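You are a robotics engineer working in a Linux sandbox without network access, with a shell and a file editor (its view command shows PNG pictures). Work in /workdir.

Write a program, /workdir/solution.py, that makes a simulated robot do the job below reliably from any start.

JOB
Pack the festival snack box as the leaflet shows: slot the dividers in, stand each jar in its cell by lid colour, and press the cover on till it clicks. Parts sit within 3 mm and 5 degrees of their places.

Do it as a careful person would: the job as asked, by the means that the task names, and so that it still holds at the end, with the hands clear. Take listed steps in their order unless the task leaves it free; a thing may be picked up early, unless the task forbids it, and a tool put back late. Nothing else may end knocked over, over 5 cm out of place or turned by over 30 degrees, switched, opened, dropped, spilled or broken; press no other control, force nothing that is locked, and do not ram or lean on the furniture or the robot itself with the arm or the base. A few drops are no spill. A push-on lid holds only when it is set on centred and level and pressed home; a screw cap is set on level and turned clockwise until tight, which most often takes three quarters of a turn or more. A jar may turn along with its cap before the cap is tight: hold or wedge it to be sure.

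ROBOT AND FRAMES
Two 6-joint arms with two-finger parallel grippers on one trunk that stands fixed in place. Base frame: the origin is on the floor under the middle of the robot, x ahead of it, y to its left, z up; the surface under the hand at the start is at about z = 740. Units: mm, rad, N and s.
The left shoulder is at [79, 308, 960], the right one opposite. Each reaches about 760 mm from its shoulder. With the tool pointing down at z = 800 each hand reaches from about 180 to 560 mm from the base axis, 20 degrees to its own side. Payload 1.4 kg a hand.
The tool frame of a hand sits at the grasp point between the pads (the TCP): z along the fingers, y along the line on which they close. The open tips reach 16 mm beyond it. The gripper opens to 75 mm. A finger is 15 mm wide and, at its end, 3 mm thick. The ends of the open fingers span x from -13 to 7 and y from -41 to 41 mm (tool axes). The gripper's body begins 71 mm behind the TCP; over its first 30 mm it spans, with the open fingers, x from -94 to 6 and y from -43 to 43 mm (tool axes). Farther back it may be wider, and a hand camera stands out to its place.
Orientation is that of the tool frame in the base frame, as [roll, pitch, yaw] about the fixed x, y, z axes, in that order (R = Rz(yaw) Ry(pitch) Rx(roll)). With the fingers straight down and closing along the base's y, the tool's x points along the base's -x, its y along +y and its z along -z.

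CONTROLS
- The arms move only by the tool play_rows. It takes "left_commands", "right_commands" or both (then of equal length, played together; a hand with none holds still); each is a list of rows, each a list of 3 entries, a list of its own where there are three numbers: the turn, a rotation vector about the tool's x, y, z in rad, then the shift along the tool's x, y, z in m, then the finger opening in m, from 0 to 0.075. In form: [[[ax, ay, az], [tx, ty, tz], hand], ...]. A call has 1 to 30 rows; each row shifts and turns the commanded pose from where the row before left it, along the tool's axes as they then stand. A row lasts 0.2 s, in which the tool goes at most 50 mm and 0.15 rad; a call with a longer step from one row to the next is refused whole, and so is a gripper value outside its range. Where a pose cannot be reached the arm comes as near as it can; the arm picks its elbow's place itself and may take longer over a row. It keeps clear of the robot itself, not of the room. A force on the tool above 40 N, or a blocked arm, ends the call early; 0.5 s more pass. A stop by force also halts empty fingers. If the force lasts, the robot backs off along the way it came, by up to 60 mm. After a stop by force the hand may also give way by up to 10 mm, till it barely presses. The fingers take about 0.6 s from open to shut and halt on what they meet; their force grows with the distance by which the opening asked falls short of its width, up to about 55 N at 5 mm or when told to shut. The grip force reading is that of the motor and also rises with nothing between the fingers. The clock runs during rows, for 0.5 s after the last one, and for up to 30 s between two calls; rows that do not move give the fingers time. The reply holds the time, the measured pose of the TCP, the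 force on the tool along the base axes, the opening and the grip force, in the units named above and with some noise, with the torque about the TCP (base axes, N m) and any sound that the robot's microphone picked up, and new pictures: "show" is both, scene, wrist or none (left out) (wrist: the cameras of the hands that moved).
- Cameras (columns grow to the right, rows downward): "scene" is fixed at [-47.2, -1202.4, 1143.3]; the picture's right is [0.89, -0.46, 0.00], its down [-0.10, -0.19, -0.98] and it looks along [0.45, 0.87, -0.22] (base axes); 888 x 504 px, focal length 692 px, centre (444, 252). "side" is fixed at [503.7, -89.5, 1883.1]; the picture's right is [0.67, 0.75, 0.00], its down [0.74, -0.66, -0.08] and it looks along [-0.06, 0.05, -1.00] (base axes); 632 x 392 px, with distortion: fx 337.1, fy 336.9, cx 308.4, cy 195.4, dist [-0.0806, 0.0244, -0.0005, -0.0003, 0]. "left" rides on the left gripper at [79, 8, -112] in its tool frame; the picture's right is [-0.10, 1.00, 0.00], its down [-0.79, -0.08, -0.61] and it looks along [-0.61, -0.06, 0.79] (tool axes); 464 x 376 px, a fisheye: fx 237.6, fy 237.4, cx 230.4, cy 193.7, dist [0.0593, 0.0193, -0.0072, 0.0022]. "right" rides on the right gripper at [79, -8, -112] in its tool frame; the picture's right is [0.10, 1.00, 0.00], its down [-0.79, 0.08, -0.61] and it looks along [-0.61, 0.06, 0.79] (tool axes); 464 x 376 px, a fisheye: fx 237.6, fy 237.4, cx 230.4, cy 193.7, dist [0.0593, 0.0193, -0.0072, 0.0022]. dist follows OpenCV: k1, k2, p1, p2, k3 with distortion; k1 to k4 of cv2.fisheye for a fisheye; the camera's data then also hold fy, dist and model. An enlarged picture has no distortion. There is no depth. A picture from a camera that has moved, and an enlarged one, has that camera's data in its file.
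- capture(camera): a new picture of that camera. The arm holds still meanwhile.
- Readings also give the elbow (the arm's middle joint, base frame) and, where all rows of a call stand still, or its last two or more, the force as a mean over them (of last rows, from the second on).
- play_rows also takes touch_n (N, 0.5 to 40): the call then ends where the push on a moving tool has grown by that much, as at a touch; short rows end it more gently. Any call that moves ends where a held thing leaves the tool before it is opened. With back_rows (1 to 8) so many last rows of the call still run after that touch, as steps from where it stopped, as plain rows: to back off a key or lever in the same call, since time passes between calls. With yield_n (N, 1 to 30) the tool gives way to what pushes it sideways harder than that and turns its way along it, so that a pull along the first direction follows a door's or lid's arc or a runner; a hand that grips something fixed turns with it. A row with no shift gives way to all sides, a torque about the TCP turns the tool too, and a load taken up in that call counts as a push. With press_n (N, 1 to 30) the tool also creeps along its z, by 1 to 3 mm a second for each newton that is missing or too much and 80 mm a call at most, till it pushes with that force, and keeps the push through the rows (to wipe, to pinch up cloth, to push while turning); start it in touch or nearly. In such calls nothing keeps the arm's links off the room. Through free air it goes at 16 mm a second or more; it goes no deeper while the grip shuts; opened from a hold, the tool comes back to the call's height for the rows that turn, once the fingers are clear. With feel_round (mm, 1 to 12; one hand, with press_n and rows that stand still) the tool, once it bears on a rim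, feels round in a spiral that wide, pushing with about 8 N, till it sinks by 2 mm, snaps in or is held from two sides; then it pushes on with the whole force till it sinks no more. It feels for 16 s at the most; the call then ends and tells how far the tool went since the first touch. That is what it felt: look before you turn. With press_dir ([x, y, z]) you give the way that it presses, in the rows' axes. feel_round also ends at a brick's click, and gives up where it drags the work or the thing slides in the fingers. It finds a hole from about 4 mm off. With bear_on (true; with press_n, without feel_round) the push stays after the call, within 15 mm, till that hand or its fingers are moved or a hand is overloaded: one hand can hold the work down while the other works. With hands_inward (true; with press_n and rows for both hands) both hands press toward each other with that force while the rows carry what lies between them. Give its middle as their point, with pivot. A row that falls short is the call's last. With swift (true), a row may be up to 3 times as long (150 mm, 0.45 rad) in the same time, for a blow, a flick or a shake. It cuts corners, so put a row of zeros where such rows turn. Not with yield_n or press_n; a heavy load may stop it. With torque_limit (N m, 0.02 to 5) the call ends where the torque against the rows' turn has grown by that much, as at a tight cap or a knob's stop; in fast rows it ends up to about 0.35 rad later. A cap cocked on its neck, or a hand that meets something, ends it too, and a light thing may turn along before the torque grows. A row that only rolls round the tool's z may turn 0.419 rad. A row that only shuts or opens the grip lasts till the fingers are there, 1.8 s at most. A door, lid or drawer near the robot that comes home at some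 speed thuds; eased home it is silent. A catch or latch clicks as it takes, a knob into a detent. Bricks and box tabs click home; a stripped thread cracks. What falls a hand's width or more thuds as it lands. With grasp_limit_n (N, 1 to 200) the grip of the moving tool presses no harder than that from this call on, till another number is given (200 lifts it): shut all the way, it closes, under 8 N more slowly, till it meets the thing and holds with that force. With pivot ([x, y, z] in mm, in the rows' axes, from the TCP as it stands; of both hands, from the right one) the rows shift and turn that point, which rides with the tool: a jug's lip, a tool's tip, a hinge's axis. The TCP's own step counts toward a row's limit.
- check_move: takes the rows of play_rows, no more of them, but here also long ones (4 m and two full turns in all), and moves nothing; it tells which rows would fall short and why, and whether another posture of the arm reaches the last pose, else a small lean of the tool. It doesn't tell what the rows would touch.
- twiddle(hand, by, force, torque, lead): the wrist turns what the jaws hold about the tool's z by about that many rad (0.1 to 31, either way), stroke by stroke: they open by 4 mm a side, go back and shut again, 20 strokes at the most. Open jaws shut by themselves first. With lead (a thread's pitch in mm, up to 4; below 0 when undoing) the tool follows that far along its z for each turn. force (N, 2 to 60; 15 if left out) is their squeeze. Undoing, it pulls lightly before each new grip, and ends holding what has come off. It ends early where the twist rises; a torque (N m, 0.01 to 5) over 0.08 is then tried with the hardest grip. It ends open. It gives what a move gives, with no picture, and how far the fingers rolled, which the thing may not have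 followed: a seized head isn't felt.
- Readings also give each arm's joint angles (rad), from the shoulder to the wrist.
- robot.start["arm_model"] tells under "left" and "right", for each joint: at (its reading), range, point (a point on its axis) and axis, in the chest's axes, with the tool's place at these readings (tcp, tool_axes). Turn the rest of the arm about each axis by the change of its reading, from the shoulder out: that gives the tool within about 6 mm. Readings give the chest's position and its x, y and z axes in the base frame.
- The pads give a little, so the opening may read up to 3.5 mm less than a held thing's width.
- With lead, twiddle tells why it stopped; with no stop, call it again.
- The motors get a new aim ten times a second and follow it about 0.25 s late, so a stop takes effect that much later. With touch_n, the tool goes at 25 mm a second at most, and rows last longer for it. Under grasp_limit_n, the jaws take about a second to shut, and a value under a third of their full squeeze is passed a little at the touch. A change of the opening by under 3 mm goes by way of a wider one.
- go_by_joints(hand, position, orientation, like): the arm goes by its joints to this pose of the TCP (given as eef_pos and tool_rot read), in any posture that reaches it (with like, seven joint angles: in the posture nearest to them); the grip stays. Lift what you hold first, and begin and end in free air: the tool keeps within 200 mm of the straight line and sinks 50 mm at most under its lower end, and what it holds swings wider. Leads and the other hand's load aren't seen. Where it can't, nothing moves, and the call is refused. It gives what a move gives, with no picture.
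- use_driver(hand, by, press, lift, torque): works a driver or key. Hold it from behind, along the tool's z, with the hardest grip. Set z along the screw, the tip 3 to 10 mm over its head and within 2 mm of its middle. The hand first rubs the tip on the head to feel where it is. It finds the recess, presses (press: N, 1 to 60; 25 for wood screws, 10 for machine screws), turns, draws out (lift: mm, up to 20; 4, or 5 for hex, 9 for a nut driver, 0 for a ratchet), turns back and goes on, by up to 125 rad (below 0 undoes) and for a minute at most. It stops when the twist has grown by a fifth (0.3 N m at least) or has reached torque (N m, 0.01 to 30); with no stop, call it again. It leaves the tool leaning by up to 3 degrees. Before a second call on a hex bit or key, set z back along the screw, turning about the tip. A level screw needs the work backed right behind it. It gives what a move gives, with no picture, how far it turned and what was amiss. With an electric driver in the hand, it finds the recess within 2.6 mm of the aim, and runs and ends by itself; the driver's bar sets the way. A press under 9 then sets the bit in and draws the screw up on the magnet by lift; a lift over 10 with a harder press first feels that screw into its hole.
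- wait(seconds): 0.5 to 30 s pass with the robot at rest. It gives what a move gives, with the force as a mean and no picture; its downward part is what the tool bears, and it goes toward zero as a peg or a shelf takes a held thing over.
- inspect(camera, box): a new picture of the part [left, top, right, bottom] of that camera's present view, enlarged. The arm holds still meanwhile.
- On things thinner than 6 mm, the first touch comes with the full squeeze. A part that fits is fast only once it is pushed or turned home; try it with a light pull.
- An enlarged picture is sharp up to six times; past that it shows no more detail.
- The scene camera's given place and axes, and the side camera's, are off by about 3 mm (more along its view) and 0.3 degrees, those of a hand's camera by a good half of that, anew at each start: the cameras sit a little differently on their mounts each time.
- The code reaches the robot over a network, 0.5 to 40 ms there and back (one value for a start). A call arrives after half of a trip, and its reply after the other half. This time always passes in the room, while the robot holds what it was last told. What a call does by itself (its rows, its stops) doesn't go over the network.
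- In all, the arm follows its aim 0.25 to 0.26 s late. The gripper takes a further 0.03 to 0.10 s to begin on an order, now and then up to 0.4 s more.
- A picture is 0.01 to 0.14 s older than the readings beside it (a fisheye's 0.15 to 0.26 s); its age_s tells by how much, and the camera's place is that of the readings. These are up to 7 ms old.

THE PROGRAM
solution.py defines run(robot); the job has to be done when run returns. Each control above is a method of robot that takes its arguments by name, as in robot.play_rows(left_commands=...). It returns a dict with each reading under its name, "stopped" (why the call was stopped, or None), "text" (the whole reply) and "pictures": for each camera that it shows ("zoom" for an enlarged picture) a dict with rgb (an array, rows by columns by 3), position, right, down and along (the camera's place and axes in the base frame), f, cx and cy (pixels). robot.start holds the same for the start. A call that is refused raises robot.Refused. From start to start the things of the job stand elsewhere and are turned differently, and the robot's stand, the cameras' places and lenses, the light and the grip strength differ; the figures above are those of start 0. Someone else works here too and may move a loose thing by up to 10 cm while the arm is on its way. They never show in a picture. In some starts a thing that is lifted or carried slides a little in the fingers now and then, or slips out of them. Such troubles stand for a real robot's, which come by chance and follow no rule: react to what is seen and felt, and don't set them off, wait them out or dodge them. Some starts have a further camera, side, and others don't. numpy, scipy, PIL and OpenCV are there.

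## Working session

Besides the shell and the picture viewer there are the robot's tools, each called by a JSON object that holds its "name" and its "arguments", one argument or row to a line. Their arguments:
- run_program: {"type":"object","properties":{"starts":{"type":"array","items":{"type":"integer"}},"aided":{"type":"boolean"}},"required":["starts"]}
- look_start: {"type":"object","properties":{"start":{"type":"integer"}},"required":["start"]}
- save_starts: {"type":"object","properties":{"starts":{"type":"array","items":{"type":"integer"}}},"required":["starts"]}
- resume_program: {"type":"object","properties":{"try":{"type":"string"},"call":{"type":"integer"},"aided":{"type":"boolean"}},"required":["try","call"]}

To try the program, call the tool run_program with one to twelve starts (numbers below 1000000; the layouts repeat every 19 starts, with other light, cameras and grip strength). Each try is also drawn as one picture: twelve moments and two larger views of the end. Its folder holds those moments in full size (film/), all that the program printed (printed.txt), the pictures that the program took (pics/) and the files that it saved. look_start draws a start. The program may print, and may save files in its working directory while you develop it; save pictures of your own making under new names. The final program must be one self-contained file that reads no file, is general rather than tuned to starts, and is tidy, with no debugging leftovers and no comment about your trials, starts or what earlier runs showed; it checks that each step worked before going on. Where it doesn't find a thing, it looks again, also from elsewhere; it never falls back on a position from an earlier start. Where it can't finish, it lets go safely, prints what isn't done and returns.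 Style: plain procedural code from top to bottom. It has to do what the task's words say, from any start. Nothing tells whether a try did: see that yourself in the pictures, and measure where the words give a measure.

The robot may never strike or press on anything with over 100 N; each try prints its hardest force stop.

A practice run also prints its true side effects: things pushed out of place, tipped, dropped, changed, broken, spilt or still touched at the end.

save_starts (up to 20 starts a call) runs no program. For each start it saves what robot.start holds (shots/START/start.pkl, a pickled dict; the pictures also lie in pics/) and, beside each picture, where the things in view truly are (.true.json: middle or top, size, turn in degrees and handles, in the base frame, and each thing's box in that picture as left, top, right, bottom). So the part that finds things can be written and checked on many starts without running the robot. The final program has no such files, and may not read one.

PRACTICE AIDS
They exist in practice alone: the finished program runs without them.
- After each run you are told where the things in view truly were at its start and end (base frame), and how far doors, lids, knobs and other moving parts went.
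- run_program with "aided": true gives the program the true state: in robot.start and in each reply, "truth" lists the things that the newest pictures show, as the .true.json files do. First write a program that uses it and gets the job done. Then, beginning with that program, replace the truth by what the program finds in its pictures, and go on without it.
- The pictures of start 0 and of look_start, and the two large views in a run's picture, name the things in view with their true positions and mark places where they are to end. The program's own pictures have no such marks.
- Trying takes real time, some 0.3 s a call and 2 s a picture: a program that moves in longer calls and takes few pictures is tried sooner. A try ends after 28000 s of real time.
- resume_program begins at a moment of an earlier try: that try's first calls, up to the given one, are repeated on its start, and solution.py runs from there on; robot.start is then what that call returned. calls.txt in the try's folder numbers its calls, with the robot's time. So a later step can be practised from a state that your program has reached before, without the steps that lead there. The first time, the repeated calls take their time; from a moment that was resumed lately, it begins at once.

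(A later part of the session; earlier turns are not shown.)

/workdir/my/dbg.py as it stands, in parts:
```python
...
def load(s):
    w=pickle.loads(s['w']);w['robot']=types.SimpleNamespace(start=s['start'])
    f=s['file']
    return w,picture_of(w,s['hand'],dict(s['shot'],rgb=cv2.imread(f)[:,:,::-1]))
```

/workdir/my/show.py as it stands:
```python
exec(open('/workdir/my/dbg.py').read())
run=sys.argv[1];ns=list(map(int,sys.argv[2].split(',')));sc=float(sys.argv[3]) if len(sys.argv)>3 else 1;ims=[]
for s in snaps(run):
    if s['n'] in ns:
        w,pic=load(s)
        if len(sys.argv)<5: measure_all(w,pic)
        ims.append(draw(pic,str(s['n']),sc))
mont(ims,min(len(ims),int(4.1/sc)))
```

{"name": "run_program", "arguments": {
  "starts": [0,1,2,3,5,6],
  "aided": true
}}

```text
start 0: the program ran to its end; ended at 131 s after 122 calls; force stops 0; side effects: none; picture: runs/012_start0/film.png
truly, at the start (base frame, mm): long divider middle [392.0, 0.0, 766.0], turned -90.0 degrees; long divider middle [430.0, 0.0, 766.0], turned -90.0 degrees; short divider middle [382.0, 280.0, 766.0], turned -90.0 degrees; short divider middle [417.0, 280.0, 766.0], turned -90.0 degrees; short divider middle [452.0, 280.0, 766.0], turned -90.0 degrees; boondi jar middle [512.0, -325.0, 778.0], turned -90.0 degrees; laddu jar middle [680.0, -200.0, 778.0], turned 146.0 degrees; murukku jar middle [422.0, -250.0, 778.0], turned -90.0 degrees; chegodi jar middle [602.0, -325.0, 778.0], turned -90.0 degrees; murukku jar middle [512.0, -175.0, 778.0], turned -90.0 degrees; chegodi jar middle [447.0, -407.0, 778.0], turned 117.0 degrees; chegodi jar middle [670.0, -281.0, 778.0], turned -43.0 degrees; murukku jar middle [539.0, -391.0, 778.0], turned 131.0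 degrees; chegodi jar middle [422.0, -175.0, 778.0], turned -90.0 degrees; murukku jar middle [697.0, -365.0, 778.0], turned 57.0 degrees; laddu jar middle [422.0, -325.0, 778.0], turned -90.0 degrees
truly, at the end (base frame, mm): long divider middle [392.0, 0.0, 766.0], turned -90.0 degrees; long divider middle [430.0, 0.0, 766.0], turned -90.0 degrees; short divider middle [382.0, 280.0, 766.0], turned -90.0 degrees; short divider middle [417.0, 280.0, 766.0], turned -90.0 degrees; short divider middle [452.0, 280.0, 766.0], turned -90.0 degrees; boondi jar middle [512.0, -325.0, 778.0], turned -90.0 degrees; laddu jar middle [680.0, -200.0, 778.0], turned 146.0 degrees; murukku jar middle [422.0, -250.0, 778.0], turned -90.0 degrees; chegodi jar middle [602.0, -325.0, 778.0], turned -90.0 degrees; murukku jar middle [512.0, -175.0, 778.0], turned -90.0 degrees; chegodi jar middle [447.0, -407.0, 778.0], turned 117.0 degrees; chegodi jar middle [670.0, -281.0, 778.0], turned -43.0 degrees; murukku jar middle [539.0, -391.0, 778.0], turned 131.0 degrees; chegodi jar middle [422.0, -175.0, 778.0], turned -90.0 degrees; murukku jar middle [697.0, -365.0, 778.0], turned 57.0 degrees; laddu jar middle [422.0, -325.0, 778.0], turned -90.0 degrees
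['stopped', 'text', '1.10 times; it has an f, cx and cy of its own', 'truth', 'pictures'] 0.182

start 1: the program ran to its end; ended at 133 s after 122 calls; force stops 0; side effects: none; picture: runs/012_start1/film.png
truly, at the start (base frame, mm): long divider middle [392.0, 150.0, 766.0], turned -90.0 degrees; long divider middle [430.0, 150.0, 766.0], turned -90.0 degrees; short divider middle [382.0, 430.0, 766.0], turned -90.0 degrees; short divider middle [417.0, 430.0, 766.0], turned -90.0 degrees; short divider middle [452.0, 430.0, 766.0], turned -90.0 degrees; boondi jar middle [512.0, -175.0, 778.0], turned -90.0 degrees; laddu jar middle [602.0, -25.0, 778.0], turned -90.0 degrees; murukku jar middle [422.0, -100.0, 778.0], turned -90.0 degrees; chegodi jar middle [667.0, -116.0, 778.0], turned -1.0 degrees; murukku jar middle [483.0, -8.0, 778.0], turned -13.0 degrees; chegodi jar middle [410.0, -267.0, 778.0], turned 103.0 degrees; chegodi jar middle [664.0, -42.0, 778.0], turned 86.0 degrees; murukku jar middle [512.0, -250.0, 778.0], turned -90.0 degrees; chegodi jar middle [422.0, -25.0, 778.0], turned -90.0 degrees; murukku jar middle [612.0, -201.0, 778.0], turned 34.0 degrees; laddu jar middle [441.0, -174.0, 778.0], turned 163.0 degrees
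truly, at the end (base frame, mm): long divider middle [392.0, 150.0, 766.0], turned -90.0 degrees; long divider middle [430.0, 150.0, 766.0], turned -90.0 degrees; short divider middle [382.0, 430.0, 766.0], turned -90.0 degrees; short divider middle [417.0, 430.0, 766.0], turned -90.0 degrees; short divider middle [452.0, 430.0, 766.0], turned -90.0 degrees; boondi jar middle [512.0, -175.0, 778.0], turned -90.0 degrees; laddu jar middle [602.0, -25.0, 778.0], turned -90.0 degrees; murukku jar middle [422.0, -100.0, 778.0], turned -90.0 degrees; chegodi jar middle [667.0, -116.0, 778.0], turned -1.0 degrees; murukku jar middle [483.0, -8.0, 778.0], turned -13.0 degrees; chegodi jar middle [410.0, -267.0, 778.0], turned 103.0 degrees; chegodi jar middle [664.0, -42.0, 778.0], turned 86.0 degrees; murukku jar middle [512.0, -250.0, 778.0], turned -90.0 degrees; chegodi jar middle [422.0, -25.0, 778.0], turned -90.0 degrees; murukku jar middle [612.0, -201.0, 778.0], turned 34.0 degrees; laddu jar middle [441.0, -174.0, 778.0], turned 163.0 degrees
['stopped', 'text', '1.10 times; it has an f, cx and cy of its own', 'truth', 'pictures'] 0.213

start 2: the program ran to its end; ended at 132 s after 122 calls; force stops 0; side effects: none; picture: runs/012_start2/film.png
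truly, at the start (base frame, mm): long divider middle [392.0, 0.0, 766.0], turned -90.0 degrees; long divider middle [430.0, 0.0, 766.0], turned -90.0 degrees; short divider middle [382.0, 280.0, 766.0], turned -90.0 degrees; short divider middle [417.0, 280.0, 766.0], turned -90.0 degrees; short divider middle [452.0, 280.0, 766.0], turned -90.0 degrees; boondi jar middle [522.0, -333.0, 778.0], turned -6.0 degrees; laddu jar middle [571.0, -185.0, 778.0], turned 55.0 degrees; murukku jar middle [422.0, -250.0, 778.0], turned -90.0 degrees; chegodi jar middle [692.0, -274.0, 778.0], turned -67.0 degrees; murukku jar middle [499.0, -187.0, 778.0], turned 171.0 degrees; chegodi jar middle [442.0, -427.0, 778.0], turned 101.0 degrees; chegodi jar middle [602.0, -250.0, 778.0], turned -90.0 degrees; murukku jar middle [512.0, -400.0, 778.0], turned -90.0 degrees; chegodi jar middle [435.0, -179.0, 778.0], turned 85.0 degrees; murukku jar middle [644.0, -352.0, 778.0], turned 93.0 degrees; laddu jar middle [422.0, -325.0, 778.0], turned -90.0 degrees
truly, at the end (base frame, mm): long divider middle [392.0, 0.0, 766.0], turned -90.0 degrees; long divider middle [430.0, 0.0, 766.0], turned -90.0 degrees; short divider middle [382.0, 280.0, 766.0], turned -90.0 degrees; short divider middle [417.0, 280.0, 766.0], turned -90.0 degrees; short divider middle [452.0, 280.0, 766.0], turned -90.0 degrees; boondi jar middle [522.0, -333.0, 778.0], turned -6.0 degrees; laddu jar middle [571.0, -185.0, 778.0], turned 55.0 degrees; murukku jar middle [422.0, -250.0, 778.0], turned -90.0 degrees; chegodi jar middle [692.0, -274.0, 778.0], turned -67.0 degrees; murukku jar middle [499.0, -187.0, 778.0], turned 171.0 degrees; chegodi jar middle [442.0, -427.0, 778.0], turned 101.0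 degrees; chegodi jar middle [602.0, -250.0, 778.0], turned -90.0 degrees; murukku jar middle [512.0, -400.0, 778.0], turned -90.0 degrees; chegodi jar middle [435.0, -179.0, 778.0], turned 85.0 degrees; murukku jar middle [644.0, -352.0, 778.0], turned 93.0 degrees; laddu jar middle [422.0, -325.0, 778.0], turned -90.0 degrees
['stopped', 'text', '1.10 times; it has an f, cx and cy of its own', 'truth', 'pictures'] 0.215

start 3: the program ran to its end; ended at 132 s after 122 calls; force stops 0; side effects: none; picture: runs/012_start3/film.png
truly, at the start (base frame, mm): long divider middle [292.0, 0.0, 766.0], turned -90.0 degrees; long divider middle [330.0, 0.0, 766.0], turned -90.0 degrees; short divider middle [282.0, 280.0, 766.0], turned -90.0 degrees; short divider middle [317.0, 280.0, 766.0], turned -90.0 degrees; short divider middle [352.0, 280.0, 766.0], turned -90.0 degrees; boondi jar middle [412.0, -325.0, 778.0], turned -90.0 degrees; laddu jar middle [546.0, -171.0, 778.0], turned 176.0 degrees; murukku jar middle [347.0, -242.0, 778.0], turned 1.0 degrees; chegodi jar middle [482.0, -313.0, 778.0], turned -42.0 degrees; murukku jar middle [445.0, -192.0, 778.0], turned 92.0 degrees; chegodi jar middle [264.0, -390.0, 778.0], turned 137.0 degrees; chegodi jar middle [583.0, -267.0, 778.0], turned -72.0 degrees; murukku jar middle [423.0, -428.0, 778.0], turned -118.0 degrees; chegodi jar middle [322.0, -175.0, 778.0], turned -90.0 degrees; murukku jar middle [545.0, -430.0, 778.0], turned -134.0 degrees; laddu jar middle [294.0, -315.0, 778.0], turned 2.0 degrees
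truly, at the end (base frame, mm): long divider middle [292.0, 0.0, 766.0], turned -90.0 degrees; long divider middle [330.0, 0.0, 766.0], turned -90.0 degrees; short divider middle [282.0, 280.0, 766.0], turned -90.0 degrees; short divider middle [317.0, 280.0, 766.0], turned -90.0 degrees; short divider middle [352.0, 280.0, 766.0], turned -90.0 degrees; boondi jar middle [412.0, -325.0, 778.0], turned -90.0 degrees; laddu jar middle [546.0, -171.0, 778.0], turned 176.0 degrees; murukku jar middle [347.0, -242.0, 778.0], turned 1.0 degrees; chegodi jar middle [482.0, -313.0, 778.0], turned -42.0 degrees; murukku jar middle [445.0, -192.0, 778.0], turned 92.0 degrees; chegodi jar middle [264.0, -390.0, 778.0], turned 137.0 degrees; chegodi jar middle [583.0, -267.0, 778.0], turned -72.0 degrees; murukku jar middle [423.0, -428.0, 778.0], turned -118.0 degrees; chegodi jar middle [322.0, -175.0, 778.0], turned -90.0 degrees; murukku jar middle [545.0, -430.0, 778.0], turned -134.0 degrees; laddu jar middle [294.0, -315.0, 778.0], turned 2.0 degrees
['stopped', 'text', '1.10 times; it has an f, cx and cy of its own', 'truth', 'pictures'] 0.217

start 5: the program ran to its end; ended at 131 s after 122 calls; force stops 0; side effects: none; picture: runs/012_start5/film.png
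truly, at the start (base frame, mm): long divider middle [392.0, 150.0, 766.0], turned -90.0 degrees; long divider middle [430.0, 150.0, 766.0], turned -90.0 degrees; short divider middle [382.0, 430.0, 766.0], turned -90.0 degrees; short divider middle [417.0, 430.0, 766.0], turned -90.0 degrees; short divider middle [452.0, 430.0, 766.0], turned -90.0 degrees; boondi jar middle [512.0, -175.0, 778.0], turned -90.0 degrees; laddu jar middle [688.0, -50.0, 778.0], turned -77.0 degrees; murukku jar middle [422.0, -100.0, 778.0], turned -90.0 degrees; chegodi jar middle [602.0, -175.0, 778.0], turned -90.0 degrees; murukku jar middle [531.0, -31.0, 778.0], turned 10.0 degrees; chegodi jar middle [409.0, -267.0, 778.0], turned -162.0 degrees; chegodi jar middle [693.0, -138.0, 778.0], turned -102.0 degrees; murukku jar middle [512.0, -250.0, 778.0], turned -90.0 degrees; chegodi jar middle [422.0, -25.0, 778.0], turned -90.0 degrees; murukku jar middle [624.0, -269.0, 778.0], turned -167.0 degrees; laddu jar middle [445.0, -163.0, 778.0], turned 176.0 degrees
truly, at the end (base frame, mm): long divider middle [392.0, 150.0, 766.0], turned -90.0 degrees; long divider middle [430.0, 150.0, 766.0], turned -90.0 degrees; short divider middle [382.0, 430.0, 766.0], turned -90.0 degrees; short divider middle [417.0, 430.0, 766.0], turned -90.0 degrees; short divider middle [452.0, 430.0, 766.0], turned -90.0 degrees; boondi jar middle [512.0, -175.0, 778.0], turned -90.0 degrees; laddu jar middle [688.0, -50.0, 778.0], turned -77.0 degrees; murukku jar middle [422.0, -100.0, 778.0], turned -90.0 degrees; chegodi jar middle [602.0, -175.0, 778.0], turned -90.0 degrees; murukku jar middle [531.0, -31.0, 778.0], turned 10.0 degrees; chegodi jar middle [409.0, -267.0, 778.0], turned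 -162.0 degrees; chegodi jar middle [693.0, -138.0, 778.0], turned -102.0 degrees; murukku jar middle [512.0, -250.0, 778.0], turned -90.0 degrees; chegodi jar middle [422.0, -25.0, 778.0], turned -90.0 degrees; murukku jar middle [624.0, -269.0, 778.0], turned -167.0 degrees; laddu jar middle [445.0, -163.0, 778.0], turned 176.0 degrees
['stopped', 'text', '1.10 times; it has an f, cx and cy of its own', 'truth', 'pictures'] 0.226

start 6: the program ran to its end; ended at 133 s after 122 calls; force stops 0; side effects: none; picture: runs/012_start6/film.png
truly, at the start (base frame, mm): long divider middle [392.0, 50.0, 766.0], turned -90.0 degrees; long divider middle [430.0, 50.0, 766.0], turned -90.0 degrees; short divider middle [382.0, 330.0, 766.0], turned -90.0 degrees; short divider middle [417.0, 330.0, 766.0], turned -90.0 degrees; short divider middle [452.0, 330.0, 766.0], turned -90.0 degrees; boondi jar middle [484.0, -298.0, 778.0], turned 4.0 degrees; laddu jar middle [667.0, -167.0, 778.0], turned 30.0 degrees; murukku jar middle [422.0, -200.0, 778.0], turned -90.0 degrees; chegodi jar middle [568.0, -265.0, 778.0], turned -108.0 degrees; murukku jar middle [483.0, -140.0, 778.0], turned 93.0 degrees; chegodi jar middle [384.0, -382.0, 778.0], turned -51.0 degrees; chegodi jar middle [602.0, -200.0, 778.0], turned -90.0 degrees; murukku jar middle [458.0, -383.0, 778.0], turned -95.0 degrees; chegodi jar middle [422.0, -125.0, 778.0], turned -90.0 degrees; murukku jar middle [642.0, -337.0, 778.0], turned 167.0 degrees; laddu jar middle [422.0, -275.0, 778.0], turned -90.0 degrees
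truly, at the end (base frame, mm): long divider middle [392.0, 50.0, 766.0], turned -90.0 degrees; long divider middle [430.0, 50.0, 766.0], turned -90.0 degrees; short divider middle [382.0, 330.0, 766.0], turned -90.0 degrees; short divider middle [417.0, 330.0, 766.0], turned -90.0 degrees; short divider middle [452.0, 330.0, 766.0], turned -90.0 degrees; boondi jar middle [484.0, -298.0, 778.0], turned 4.0 degrees; laddu jar middle [667.0, -167.0, 778.0], turned 30.0 degrees; murukku jar middle [422.0, -200.0, 778.0], turned -90.0 degrees; chegodi jar middle [568.0, -265.0, 778.0], turned -108.0 degrees; murukku jar middle [483.0, -140.0, 778.0], turned 93.0 degrees; chegodi jar middle [384.0, -382.0, 778.0], turned -51.0 degrees; chegodi jar middle [602.0, -200.0, 778.0], turned -90.0 degrees; murukku jar middle [458.0, -383.0, 778.0], turned -95.0 degrees; chegodi jar middle [422.0, -125.0, 778.0], turned -90.0 degrees; murukku jar middle [642.0, -337.0, 778.0], turned 167.0 degrees; laddu jar middle [422.0, -275.0, 778.0], turned -90.0 degrees
['stopped', 'text', '1.10 times; it has an f, cx and cy of its own', 'truth', 'pictures'] 0.24
```

```bash
cd /workdir; python3 - <<'E'
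import pickle,numpy as np,glob
np.set_printoptions(precision=2,suppress=True,linewidth=200)
L=pickle.load(open(glob.glob('runs/012_start3/log.pkl')[0],'rb'))
line=''
for tag,h,q,c,t,n in L:
    if tag!='wait': print(line);line=f'{tag:10s} {t:.1f}s {n} '+str(np.degrees(c-q))
    else: line+=' | '+str(np.degrees(c-q)[1:4] if not line.startswith('step') else np.degrees(c-q)[int(line[4])-1].round(2))
print(line)
for f in glob.glob('runs/012*/log.pkl'): print(f,sum(l[4] for l in pickle.load(open(f,'rb'))))
E
```

```text
 | [-0.    0.01  0.01]
reset      0.6s 0 [ 0.  0. -0.  0. -0. -0.] | [ 0. -0.  0.]
far        2.0s 0 [-0.57  1.1   0.47 -0.92 -0.66  0.87] | [ 1.06  0.41 -0.54] | [ 1.09  0.35 -0.5 ] | [ 1.08  0.34 -0.51]
dz-45 v30  0.9s 0 [ 0.32  1.04  0.86 -1.23  0.6  -0.57] | [ 1.05  0.78 -0.81] | [ 1.02  0.76 -0.81] | [ 0.97  0.78 -0.83]
dz0 v30    1.0s 0 [-0.44 -1.61 -0.84  0.92 -0.8   0.79] | [-1.6  -0.8   0.49] | [-1.59 -0.78  0.5 ] | [-1.58 -0.77  0.51]
dz-45 v12  1.5s 0 [ 0.31  1.22  0.26 -0.45  0.52 -0.45] | [ 1.22  0.25 -0.35] | [ 1.21  0.23 -0.35] | [ 1.2   0.22 -0.35]
dz0 v12    1.3s 0 [-0.41 -1.27 -1.13  0.78 -0.55  0.48] | [-1.26 -1.1   0.67] | [-1.25 -1.09  0.68] | [-1.23 -1.07  0.68]
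step1 1    0.7s 1 [ 0.37 -0.35 -0.2   0.04 -0.1   0.22] | 0.29 | 0.29
step1 -1   0.6s 1 [-0.34 -0.23 -0.14  0.    0.   -0.12] | -0.27 | -0.27
step2 1    0.5s 1 [-0.08  0.92 -0.33  0.19 -0.02 -0.  ] | 0.89 | 0.88
step2 -1   0.7s 1 [-0.04 -1.14  0.08 -0.31 -0.02  0.01] | -0.75 | -0.73
step3 1    0.5s 1 [ 0.02 -0.26  0.61 -0.01  0.01 -0.01] | 0.49 | 0.49
step3 -1   0.5s 1 [-0.02 -0.27 -0.57 -0.19 -0.02  0.  ] | -0.55 | -0.55
step4 1    0.4s 1 [ 0.13 -0.25 -0.13  1.21 -0.1   0.  ] | 0.41 | 0.41
step4 -1   0.4s 1 [-0.08 -0.24 -0.17 -1.63  0.02 -0.  ] | -1.34 | -1.34
step5 1    0.5s 1 [-0.01 -0.25 -0.13  0.01  1.37  0.01] | 0.89 | 0.88
step5 -1   0.5s 1 [ 0.07 -0.27 -0.13  0.01 -1.16  0.01] | -0.54 | -0.54
step6 1    0.5s 1 [ 0.   -0.24 -0.15 -0.    0.    1.55] | 0.75 | 0.75
step6 -1   0.5s 1 [-0.05 -0.25 -0.17 -0.01  0.03 -1.56] | -0.87 | -0.87
far        2.4s 0 [ 0.33  1.6  -1.26 -0.86  0.82  0.91] | [ 1.52 -1.15 -0.88] | [ 1.52 -1.14 -0.87] | [ 1.48 -1.07 -0.89]
dz-45 v30  1.2s 0 [-0.5   1.53  0.75 -1.12 -0.52 -0.35] | [ 1.45  0.74 -0.76] | [ 1.42  0.72 -0.77] | [ 1.43  0.67 -0.7 ]
dz0 v30    1.0s 0 [ 0.44 -1.84 -1.42  1.44  0.53  0.15] | [-1.79 -1.42  1.02] | [-1.77 -1.4   1.02] | [-1.82 -1.3   1.03]
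dz-45 v12  1.4s 0 [-0.36  1.42  0.94 -1.04 -0.63 -0.36] | [ 1.43  0.81 -0.83] | [ 1.4   0.79 -0.83] | [ 1.39  0.78 -0.84]
dz0 v12    1.4s 0 [ 0.43 -2.09 -1.29  1.04  0.17  0.27] | [-2.1  -1.21  0.89] | [-2.05 -1.23  0.91] | [-2.01 -1.21  0.91]
step1 1    0.8s 1 [-0.07 -0.49 -0.03  0.02 -0.    0.12] | -0.19 | -0.19
step1 -1   0.4s 1 [-0.49 -0.26 -0.29  0.01 -0.01 -0.11] | -0.26 | -0.26
step2 1    0.7s 1 [-0.16  2.22 -0.29  0.07 -0.01  0.  ] | 1.8 | 1.79
step2 -1   0.6s 1 [-0.02 -1.29 -1.21  0.09 -0.01 -0.  ] | -0.74 | -0.74
step3 1    0.8s 1 [-0.05 -0.46  0.13  0.04 -0.02 -0.  ] | 0.12 | 0.11
step3 -1   0.5s 1 [ 0.03 -0.11 -2.23  0.27 -0.    0.  ] | -2.2 | -2.19
step4 1    0.9s 1 [ 0.02 -0.29 -0.12  1.57  0.    0.  ] | 1.16 | 1.17
step4 -1   0.4s 1 [ 0.1  -0.24 -0.2  -1.28  0.    0.  ] | -0.63 | -0.63
step5 1    0.7s 1 [-0.05 -0.28 -0.14  0.08  1.51 -0.  ] | 0.69 | 0.69
step5 -1   0.6s 1 [ 0.   -0.26 -0.15 -0.03 -1.1  -0.01] | -0.63 | -0.63
step6 1    0.5s 1 [ 0.01 -0.27 -0.18  0.05 -0.    1.2 ] | 0.91 | 0.91
step6 -1   0.6s 1 [-0.01 -0.19 -0.16 -0.02 -0.01 -1.6 ] | -0.92 | -0.92
still      0.5s 1 [-0.01 -0.26 -0.13 -0.01  0.   -0.11]
still      1.5s 10 [-0.   -0.26 -0.13 -0.01  0.   -0.  ]
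still      3.7s 30 [-0.   -0.25 -0.13 -0.02  0.   -0.  ]
inspect    2.3s (464, 464, 3) [-0.   -0.25 -0.13 -0.02  0.   -0.  ]
inspect    0.8s (464, 464, 3) [-0.   -0.25 -0.13 -0.02  0.   -0.  ]
inspect    0.7s (464, 464, 3) [-0.   -0.25 -0.13 -0.02  0.   -0.  ]
capture    1.1s 0 [-0.   -0.25 -0.13 -0.02  0.   -0.  ]
runs/012_start6/log.pkl 96.66551184654236
runs/012_start2/log.pkl 117.09654378890991
runs/012_start3/log.pkl 94.42143154144287
runs/012_start1/log.pkl 120.38246941566467
runs/012_start0/log.pkl 98.60398077964783
runs/012_start5/log.pkl 98.26089692115784
```

```bash
cd /workdir
awk '$1>=702' runs/011_start3/trace.txt | sed -E 's/ (long[12]|short[0-9]|red[0-9]|green[0-9]|blue[0-9]|yellow[0-9])!?:[^ ]*//g' | cut -c1-170 | grep -v '^[0-9]* move' | tail -42
```

```text
722 look r box:0.79/136 cover1:0.53/378 | at [460.4  -0.5 833. ] tilt[-1.2  0.6] off[-4.8  4.2 44. ] pad[ 0.5 -0.2 54.1]
724 settle l True 2 [ 6.5 14.1] [3.8 3.5]
725 look l box!:0.33/143 cover1:0.62/251 | at [461.5  -0.9 840.8] tilt[-0.9  0.5] off[-3.6  3.8 51.8] pad[ 0.4 -0.2 54.3]
726 look r box:0.76/134 cover1:0.58/391 | at [461.5  -0.7 841. ] tilt[-1.   0.4] off[-3.6  3.9 52. ] pad[ 0.4 -0.3 54.2]
727 settle l True 1 [5.5 5.5] [0.8 1. ]
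728 look l box!:0.41/114 cover1:0.60/245 | at [464.3  -3.  842.5] tilt[-0.5  0. ] off[-0.7  1.6 53.5] pad[ 0.4 -0.3 54.2]
729 look r box:0.77/133 cover1!:0.24/391 | at [464.3  -3.  842.5] tilt[-0.5  0. ] off[-0.7  1.6 53.5] pad[ 0.4 -0.3 54.2]
731 look l box!:0.20/90 cover1:0.51/128 | at [463.4  -1.9 802.9] tilt[-0.7  0.2] off[-1.7  2.7 13.9] pad[ 0.4 -0.3 54.2]
732 look r box:0.51/80 cover1:0.49/254 | at [463.5  -2.  802.9] tilt[-0.7  0.2] off[-1.6  2.6 13.9] pad[ 0.3 -0.2 54.2]
737 settle l False 5 [3.1 3.8] [5.3 7.3]
738 look l box!:0.23/101 cover1:0.48/132 | at [463.3  -1.4 799.8] tilt[-0.7  0.3] off[-1.8  3.1 10.8] pad[ 0.3 -0.2 54.2]
739 look r box!:0.36/131 cover1:0.58/216 | at [463.2  -1.4 799.8] tilt[-0.7  0.3] off[-1.8  3.2 10.8] pad[ 0.4 -0.2 54.2]
744 settle l False 5 [4.2 6.8] [4.4 5.9]
745 look l box!:0.33/98 cover1:0.44/126 | at [461.8  -0.3 799.5] tilt[-0.7  0.2] off[-3.3  4.2 10.5] true[467.0, 0.0, 770.0] pad[ 0.4 -0.2 54.3]
746 look r box!:0.42/125 cover1:0.51/247 | at [461.8  -0.3 799.6] tilt[-0.7  0.2] off[-3.3  4.3 10.6] pad[ 0.4 -0.2 54.3]
751 settle l False 5 [5.5 7. ] [4.7 4.2]
752 look l box!:0.19/99 cover1!:0.38/148 | at [464.   -1.5 802.4] tilt[-0.5  0.2] off[-1.   3.1 13.4] pad[ 0.4 -0.2 54.3]
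753 look r box:0.59/79 cover1:0.48/255 | at [464.   -1.4 802.4] tilt[-0.5  0.2] off[-1.   3.1 13.4] pad[ 0.4 -0.3 54.3]
758 settle l False 5 [3.6 3.8] [3.5 6.2]
759 look l box!:0.20/102 cover1:0.47/128 | at [463.5  -1.5 800.9] tilt[-0.6  0.3] off[-1.5  3.1 11.9] pad[ 0.4 -0.3 54.3]
760 look r box:0.56/82 cover1:0.53/239 | at [463.5  -1.5 801. ] tilt[-0.6  0.3] off[-1.5  3.1 12. ] pad[ 0.4 -0.3 54.3]
765 settle l False 5 [3.5 5.7] [4.  7.1]
767 push 5 dq [ 0.1 -0.1 -0.   0.2 -0.1 -0.1] lead [-0.1  1.8  1.   0.6  0.1  0.1] d [ 0.2 -0.7  0.7] F [-1.1  1.4  3.8]
768 look r box!:0.39/118 cover1:0.54/233 | at [462.7  -1.3 799.6] tilt[-0.6  0.3] off[-2.3  3.3 10.6] true[467.0, 0.0, 770.0] pad[ 0.4 -0.3 54.3]
769 push 10 dq [ 0.1  0.1  0.  -0.  -0.1  0. ] lead [-0.1  3.3  2.   1.7  0.1 -0. ] d [ 0.5  0.8 -1. ] F [ 0.1 -0.1  8.2]
770 look r box!:0.36/130 cover1:0.54/238 | at [463.2  -1.  798.9] tilt[-0.7  0.3] off[-1.9  3.6  9.9] true[467.0, 0.0, 770.0] pad[ 0.4 -0.3 54.3]
771 push 15 dq [-0.   0.1  0.1  0.   0.1  0. ] lead [ 0.   5.1  2.9  2.4 -0.1 -0. ] d [-1.  -0.1 -1.1] F [-2.9  1.3 13.5]
772 look r box!:0.37/122 cover1:0.53/240/z3 | at [463.   -1.2 798.9] tilt[-0.6  0.4] off[-2.   3.4  9.9] true[467.0, 0.0, 770.0] pad[ 0.4 -0.3 54.3]
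773 push 20 dq [ 0.1  0.1  0.1 -0.  -0.1 -0. ] lead [-0.1  6.8  3.9  3.2 -0.  -0. ] d [ 0.5  1.3 -1.3] F [ 0.4 -0.9 18.9]
774 look r box!:0.36/132 cover1:0.43/204 | at [463.7   0.1 798.1] tilt[-0.7  0.3] off[-1.3  4.7  9.1] true[467.0, 0.0, 770.0] pad[ 0.4 -0.3 54.3]
775 push 25 dq [-0.   0.1  0.3  0.2 -0.  -0.1] lead [ 0.   8.5  4.6  3.7 -0.1 -0. ] d [-2.4  0.9 -2.5] F [-0.2 -0.9 23.6]
776 look r box!:0.30/149 cover1!:0.07/175 | at [461.    1.4 795.6] tilt[-1.1  0.7] off[-4.2  6.1  6.6] true[467.0, 0.0, 770.0] pad[ 0.4 -0.4 54.2]
777 push 30 dq [-0.   0.6  0.1 -0.  -0.   0. ] lead [ 0.   9.7  5.8  4.2 -0.1 -0.1] d [-1.3  0.9 -5.3] F [ 0.6  0.2 28.2]
778 look r box!:0.24/156 cover1!:0.36/171/z3 | at [459.2   2.7 790.4] tilt[-1.7  1.1] off[-6.1  7.4  1.4] true[467.0, 0.0, 770.0] pad[ 0.4 -0.4 54.2]
779 STOP stopped in row 4 (left hand): the arm was blocked; the commanded pose is now the measured one
780 push 35 dq [-0.1 -1.1 -0.6 -0.1  0.1  0.1] lead [ 0.   0.4  0.1  0.  -0.1 -0. ] d [ 3.1 -3.4 10.4] F [-0.2 -1.   1.4]
781 look r box:0.56/78 cover1:0.52/244 | at [462.4  -1.3 799.4] tilt[-0.6  0.3] off[-2.7  3.3 10.4] true[467.0, 0.0, 770.0] pad[ 0.5 -0.4 54.2]
782 push 0 dq [-0.1 -0.  -0.  -0.   0.  -0. ] lead [ 0.1  0.   0.   0.  -0.   0. ] d [-0.6 -1.  -0. ] F [-0.4 -0.4  0.2]
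783 gap 60.0 59.8 0.1 moved [0.2 0.3 0. ]
785 look r box!:0.32/158 cover1:0.54/287/z5 | at [463.3  -1.2 798.6] tilt[ 2.7 -2. ] off[-0.9  2.8  9.7] true[467.0, 0.0, 770.0]
786 look l box!:0.31/156 cover1:0.72/233 | at [462.7  -1.3 799. ] tilt[ 2.4 -1.9] off[-1.6  2.7 10. ] true[467.0, 0.0, 770.0]
788 END real 1534 cpu 93
```

```bash
cd /workdir && awk '$1>=702 && $1<722' runs/011_start3/trace.txt | sed -E 's/ (long[12]|short[0-9]|red[0-9]|green[0-9]|blue[0-9]|yellow[0-9])!?:[^ ]*//g' | cut -c1-150; python3 my/show.py 011_start3 726,729,732,760,778,785 1.35 raw
```

```text
702 look r box:0.71/148 | at [406.3 -88.  782. ] tilt[0. 0.] off[1.  2.4 0. ]
702 ==== PACK cover [0. 0.] box [464.9  -4.5] -1.01
702 == TAKE cover 1 left [481. 286. 816.] tilt 17 heading -16 t 1222.2
703 move r [406. -87. 897.] err [-0.3  0.4  1. ] [ 0.3 -0.5  0. ] F [ 1.  0. -1.] w 52.2
704 move r [ 190. -500.  980.] err [-5.2  2.  -0.8] [ 0.  -0.3 -0.4] F [ 2. -1.  1.] w 52.2
705 move l [481. 286. 897.] err [-0.3 -0.3 -1.2] [-0.6  0.2 -0.2] F [-4. -0. -1.] w 74.9
706 move l [481. 286. 886.] err [-1.   1.2 -1.7] [-0.3  0.1  0.1] F [-0.  1.  1.] w 74.9
707 look l box:0.84/51 cover1:0.72/399 | at [482.9 285.6 766. ] tilt[0. 0.]
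708 move l [481. 286. 842.] err [ 0.6  0.6 -2.2] [-0.1  0.3  0. ] F [0. 1. 2.] w 60.1
709 look l box:0.89/46 cover1:0.65/360 | at [482.9 285.6 766. ] tilt[0. 0.]
710 move l [481. 286. 816.] err [-1.  -0.1 -2.1] [-0.   0.6  0. ] F [0. 1. 1.] w 60.1
711 settle l True 1 [1.2 2.4] [1.2 1.5]
712 look l box:0.80/40 cover1:0.78/296 | at [482.9 285.6 766. ] tilt[0. 0.]
713 gap 0.0 28.8 55.0 moved [-0.1 -0.7 -0. ]
714 look l box:0.90/40 cover1:0.63/273 | at [483.2 285.9 766.2] tilt[-0.1  0.3] pad[ 0.3  0.  54.9]
715 move l [481. 286. 855.] err [-3.4  0.3 -7.2] [0.1 1.  0. ] F [ 0.  0. -4.] w 28.8
716 look l box:0.61/46 cover1:0.79/253 | at [479.1 286.3 798.7] tilt[-1.1  0.5] pad[ 0.4  0.  54.8]
717 move l [478. 287. 897.] err [-2.6 -0.1 -6.2] [-0.   0.8 -0. ] F [ 0. -0. -3.] w 28.8
718 move l [463.  -4. 897.] err [-1.9  2.3 -6.7] [ 0.4  1.  -0.3] F [-4.  3. -2.] w 28.8
719 move l [463.  -4. 892.] err [ -3.    4.8 -11.2] [0.8 1.5 0.1] F [ 4. -2. -1.] w 28.8
720 move r [ 307. -112.  961.] err [-1.6 -0.8  2.5] [ 0.3 -1.2 -0.2] F [ 1. -0.  1.] w 74.9
721 look l box!:0.30/165 cover1:0.55/242 | at [460.4  -0.7 832.8] tilt[-1.2  0.7] off[-4.8  4.  43.8] pad[ 0.4 -0.  54.1]
```

View /workdir/my/a.png

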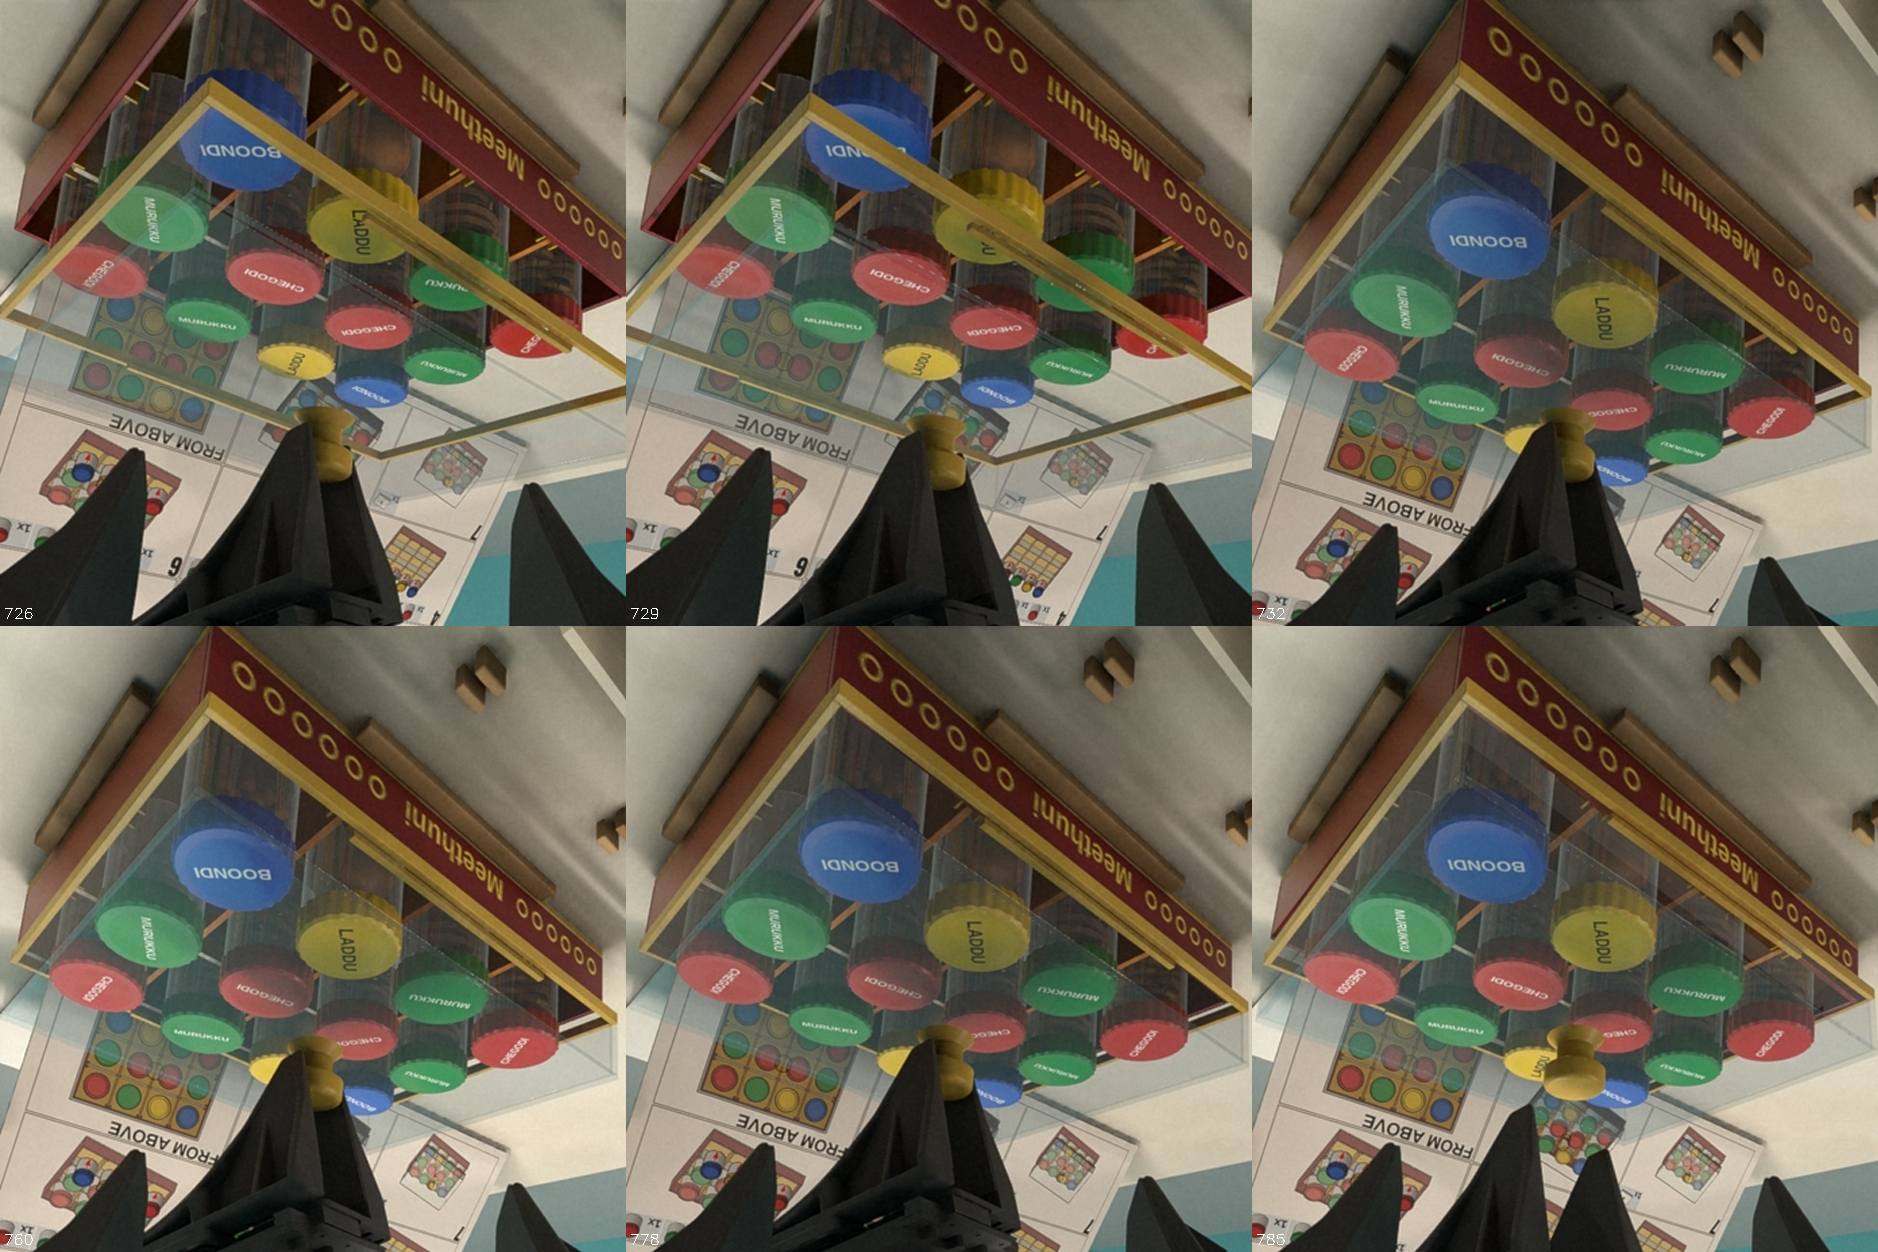

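```bash
cd /workdir && cat my/ba.py; python3 my/show.py 011_start3 707,729 2.0; cp my/a.png my/b.png; python3 my/show.py 011_start3 728,759 2.0
```

```text
# bundle adjustment of shape dimensions; OBS: (run,picno,name,kind,C(world cam),T(world thing),Ttrue or None,f,centre,dbg)
def bundle(OBS,show=40):
    import scipy.sparse as sp
    idx={};sig=[];rows=[];cols=[];vals=[];y=[];wt=[]
    def P(k,s):
        if k not in idx: idx[k]=len(idx);sig.append(s)
        return idx[k]
    MK={k:np.vstack([p['marks'] for p in v]) for k,v in SHAPES.items()}
    for run,no,name,kind,C,T,Tt,f,cen,d in OBS:
        uv,good,X,res,inner,outer,nrm=d;meas=uv+nrm*res[:,None]
        free=Tt is None
        if not free: T=Tt
        A=inv(C)@T;K='jar' if kind in COLOURS else kind
        for x,m,n,r,g in zip(X,meas,nrm,res,good):
            if not (g or 1.5<=abs(r)<3.5): continue
            p=apply(A,x);u=p[:2]/p[2]*f+cen
            gc=np.r_[n*f/p[2],-f*(n@p[:2])/p[2]**2];go=gc@A[:3,:3]
            e=[(P((run,no,i),3 if i<3 else .02),v) for i,v in enumerate(np.r_[gc,np.cross(p,gc)])]
            s=5 if free else .25
            e+=[(P((run,name,'x'),s),go[0]),(P((run,name,'y'),s),go[1]),(P((run,name,'yaw'),s/200),np.cross(x,go)[2])]
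            dr=MK[kind][np.argmin(length(MK[kind][:,:3]-x,1)),3:6];rad=np.hypot(*x[:2])
            if K=='jar' or (K=='cover' and rad<20):
                if abs(dr[2])<.01: e+=[(P((K,'r',round(rad),round(x[2],1)),1),go[:2]@x[:2]/rad),(P((K,'z',round(x[2],1)),1.5),go[2])]
            else:
                for a in range(3):
                    if abs(dr[a])<.01 and np.abs(dr).max()>.99: e.append((P((K,'xyz'[a],round(abs(x[a]),1)),1.5),go[a]*(np.sign(x[a]) if a<2 else 1)))
            for c,v in e: rows.append(len(y));cols.append(c);vals.append(v)
            y.append((m-u)@n);wt.append(1/np.hypot(.5,.15*f/p[2])/2)
    y=np.array(y);wt=np.array(wt);sig=np.array(sig);A=sp.csr_matrix((vals,(rows,cols)),shape=(len(y),len(sig)));ww=wt
    for it in range(12):
        B=sp.diags(ww)@A;N=(B.T@B).toarray()+np.diag(sig**-2.);x=np.linalg.solve(N,B.T@(ww*y));r=y-A@x;ww=wt/np.sqrt(1+(r*wt*1.5)**2)
    sd=np.sqrt(np.diag(np.linalg.inv(N)));cnt=np.bincount(cols)
    print('median res',np.median(np.abs(r)))
    for K in ('box','jar','long','short','cover'):
        print(K,'; '.join(f"{k[1]}{'/'.join(str(v) for v in k[2:])}:{x[i]:+.2f}±{sd[i]:.2f}" for k,i in sorted((k,i) for k,i in idx.items() if k[0]==K and cnt[i]>show and sd[i]<.7)))
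    print({k:round(x[i],2) for k,i in idx.items() if k[1]=='cover'})
```

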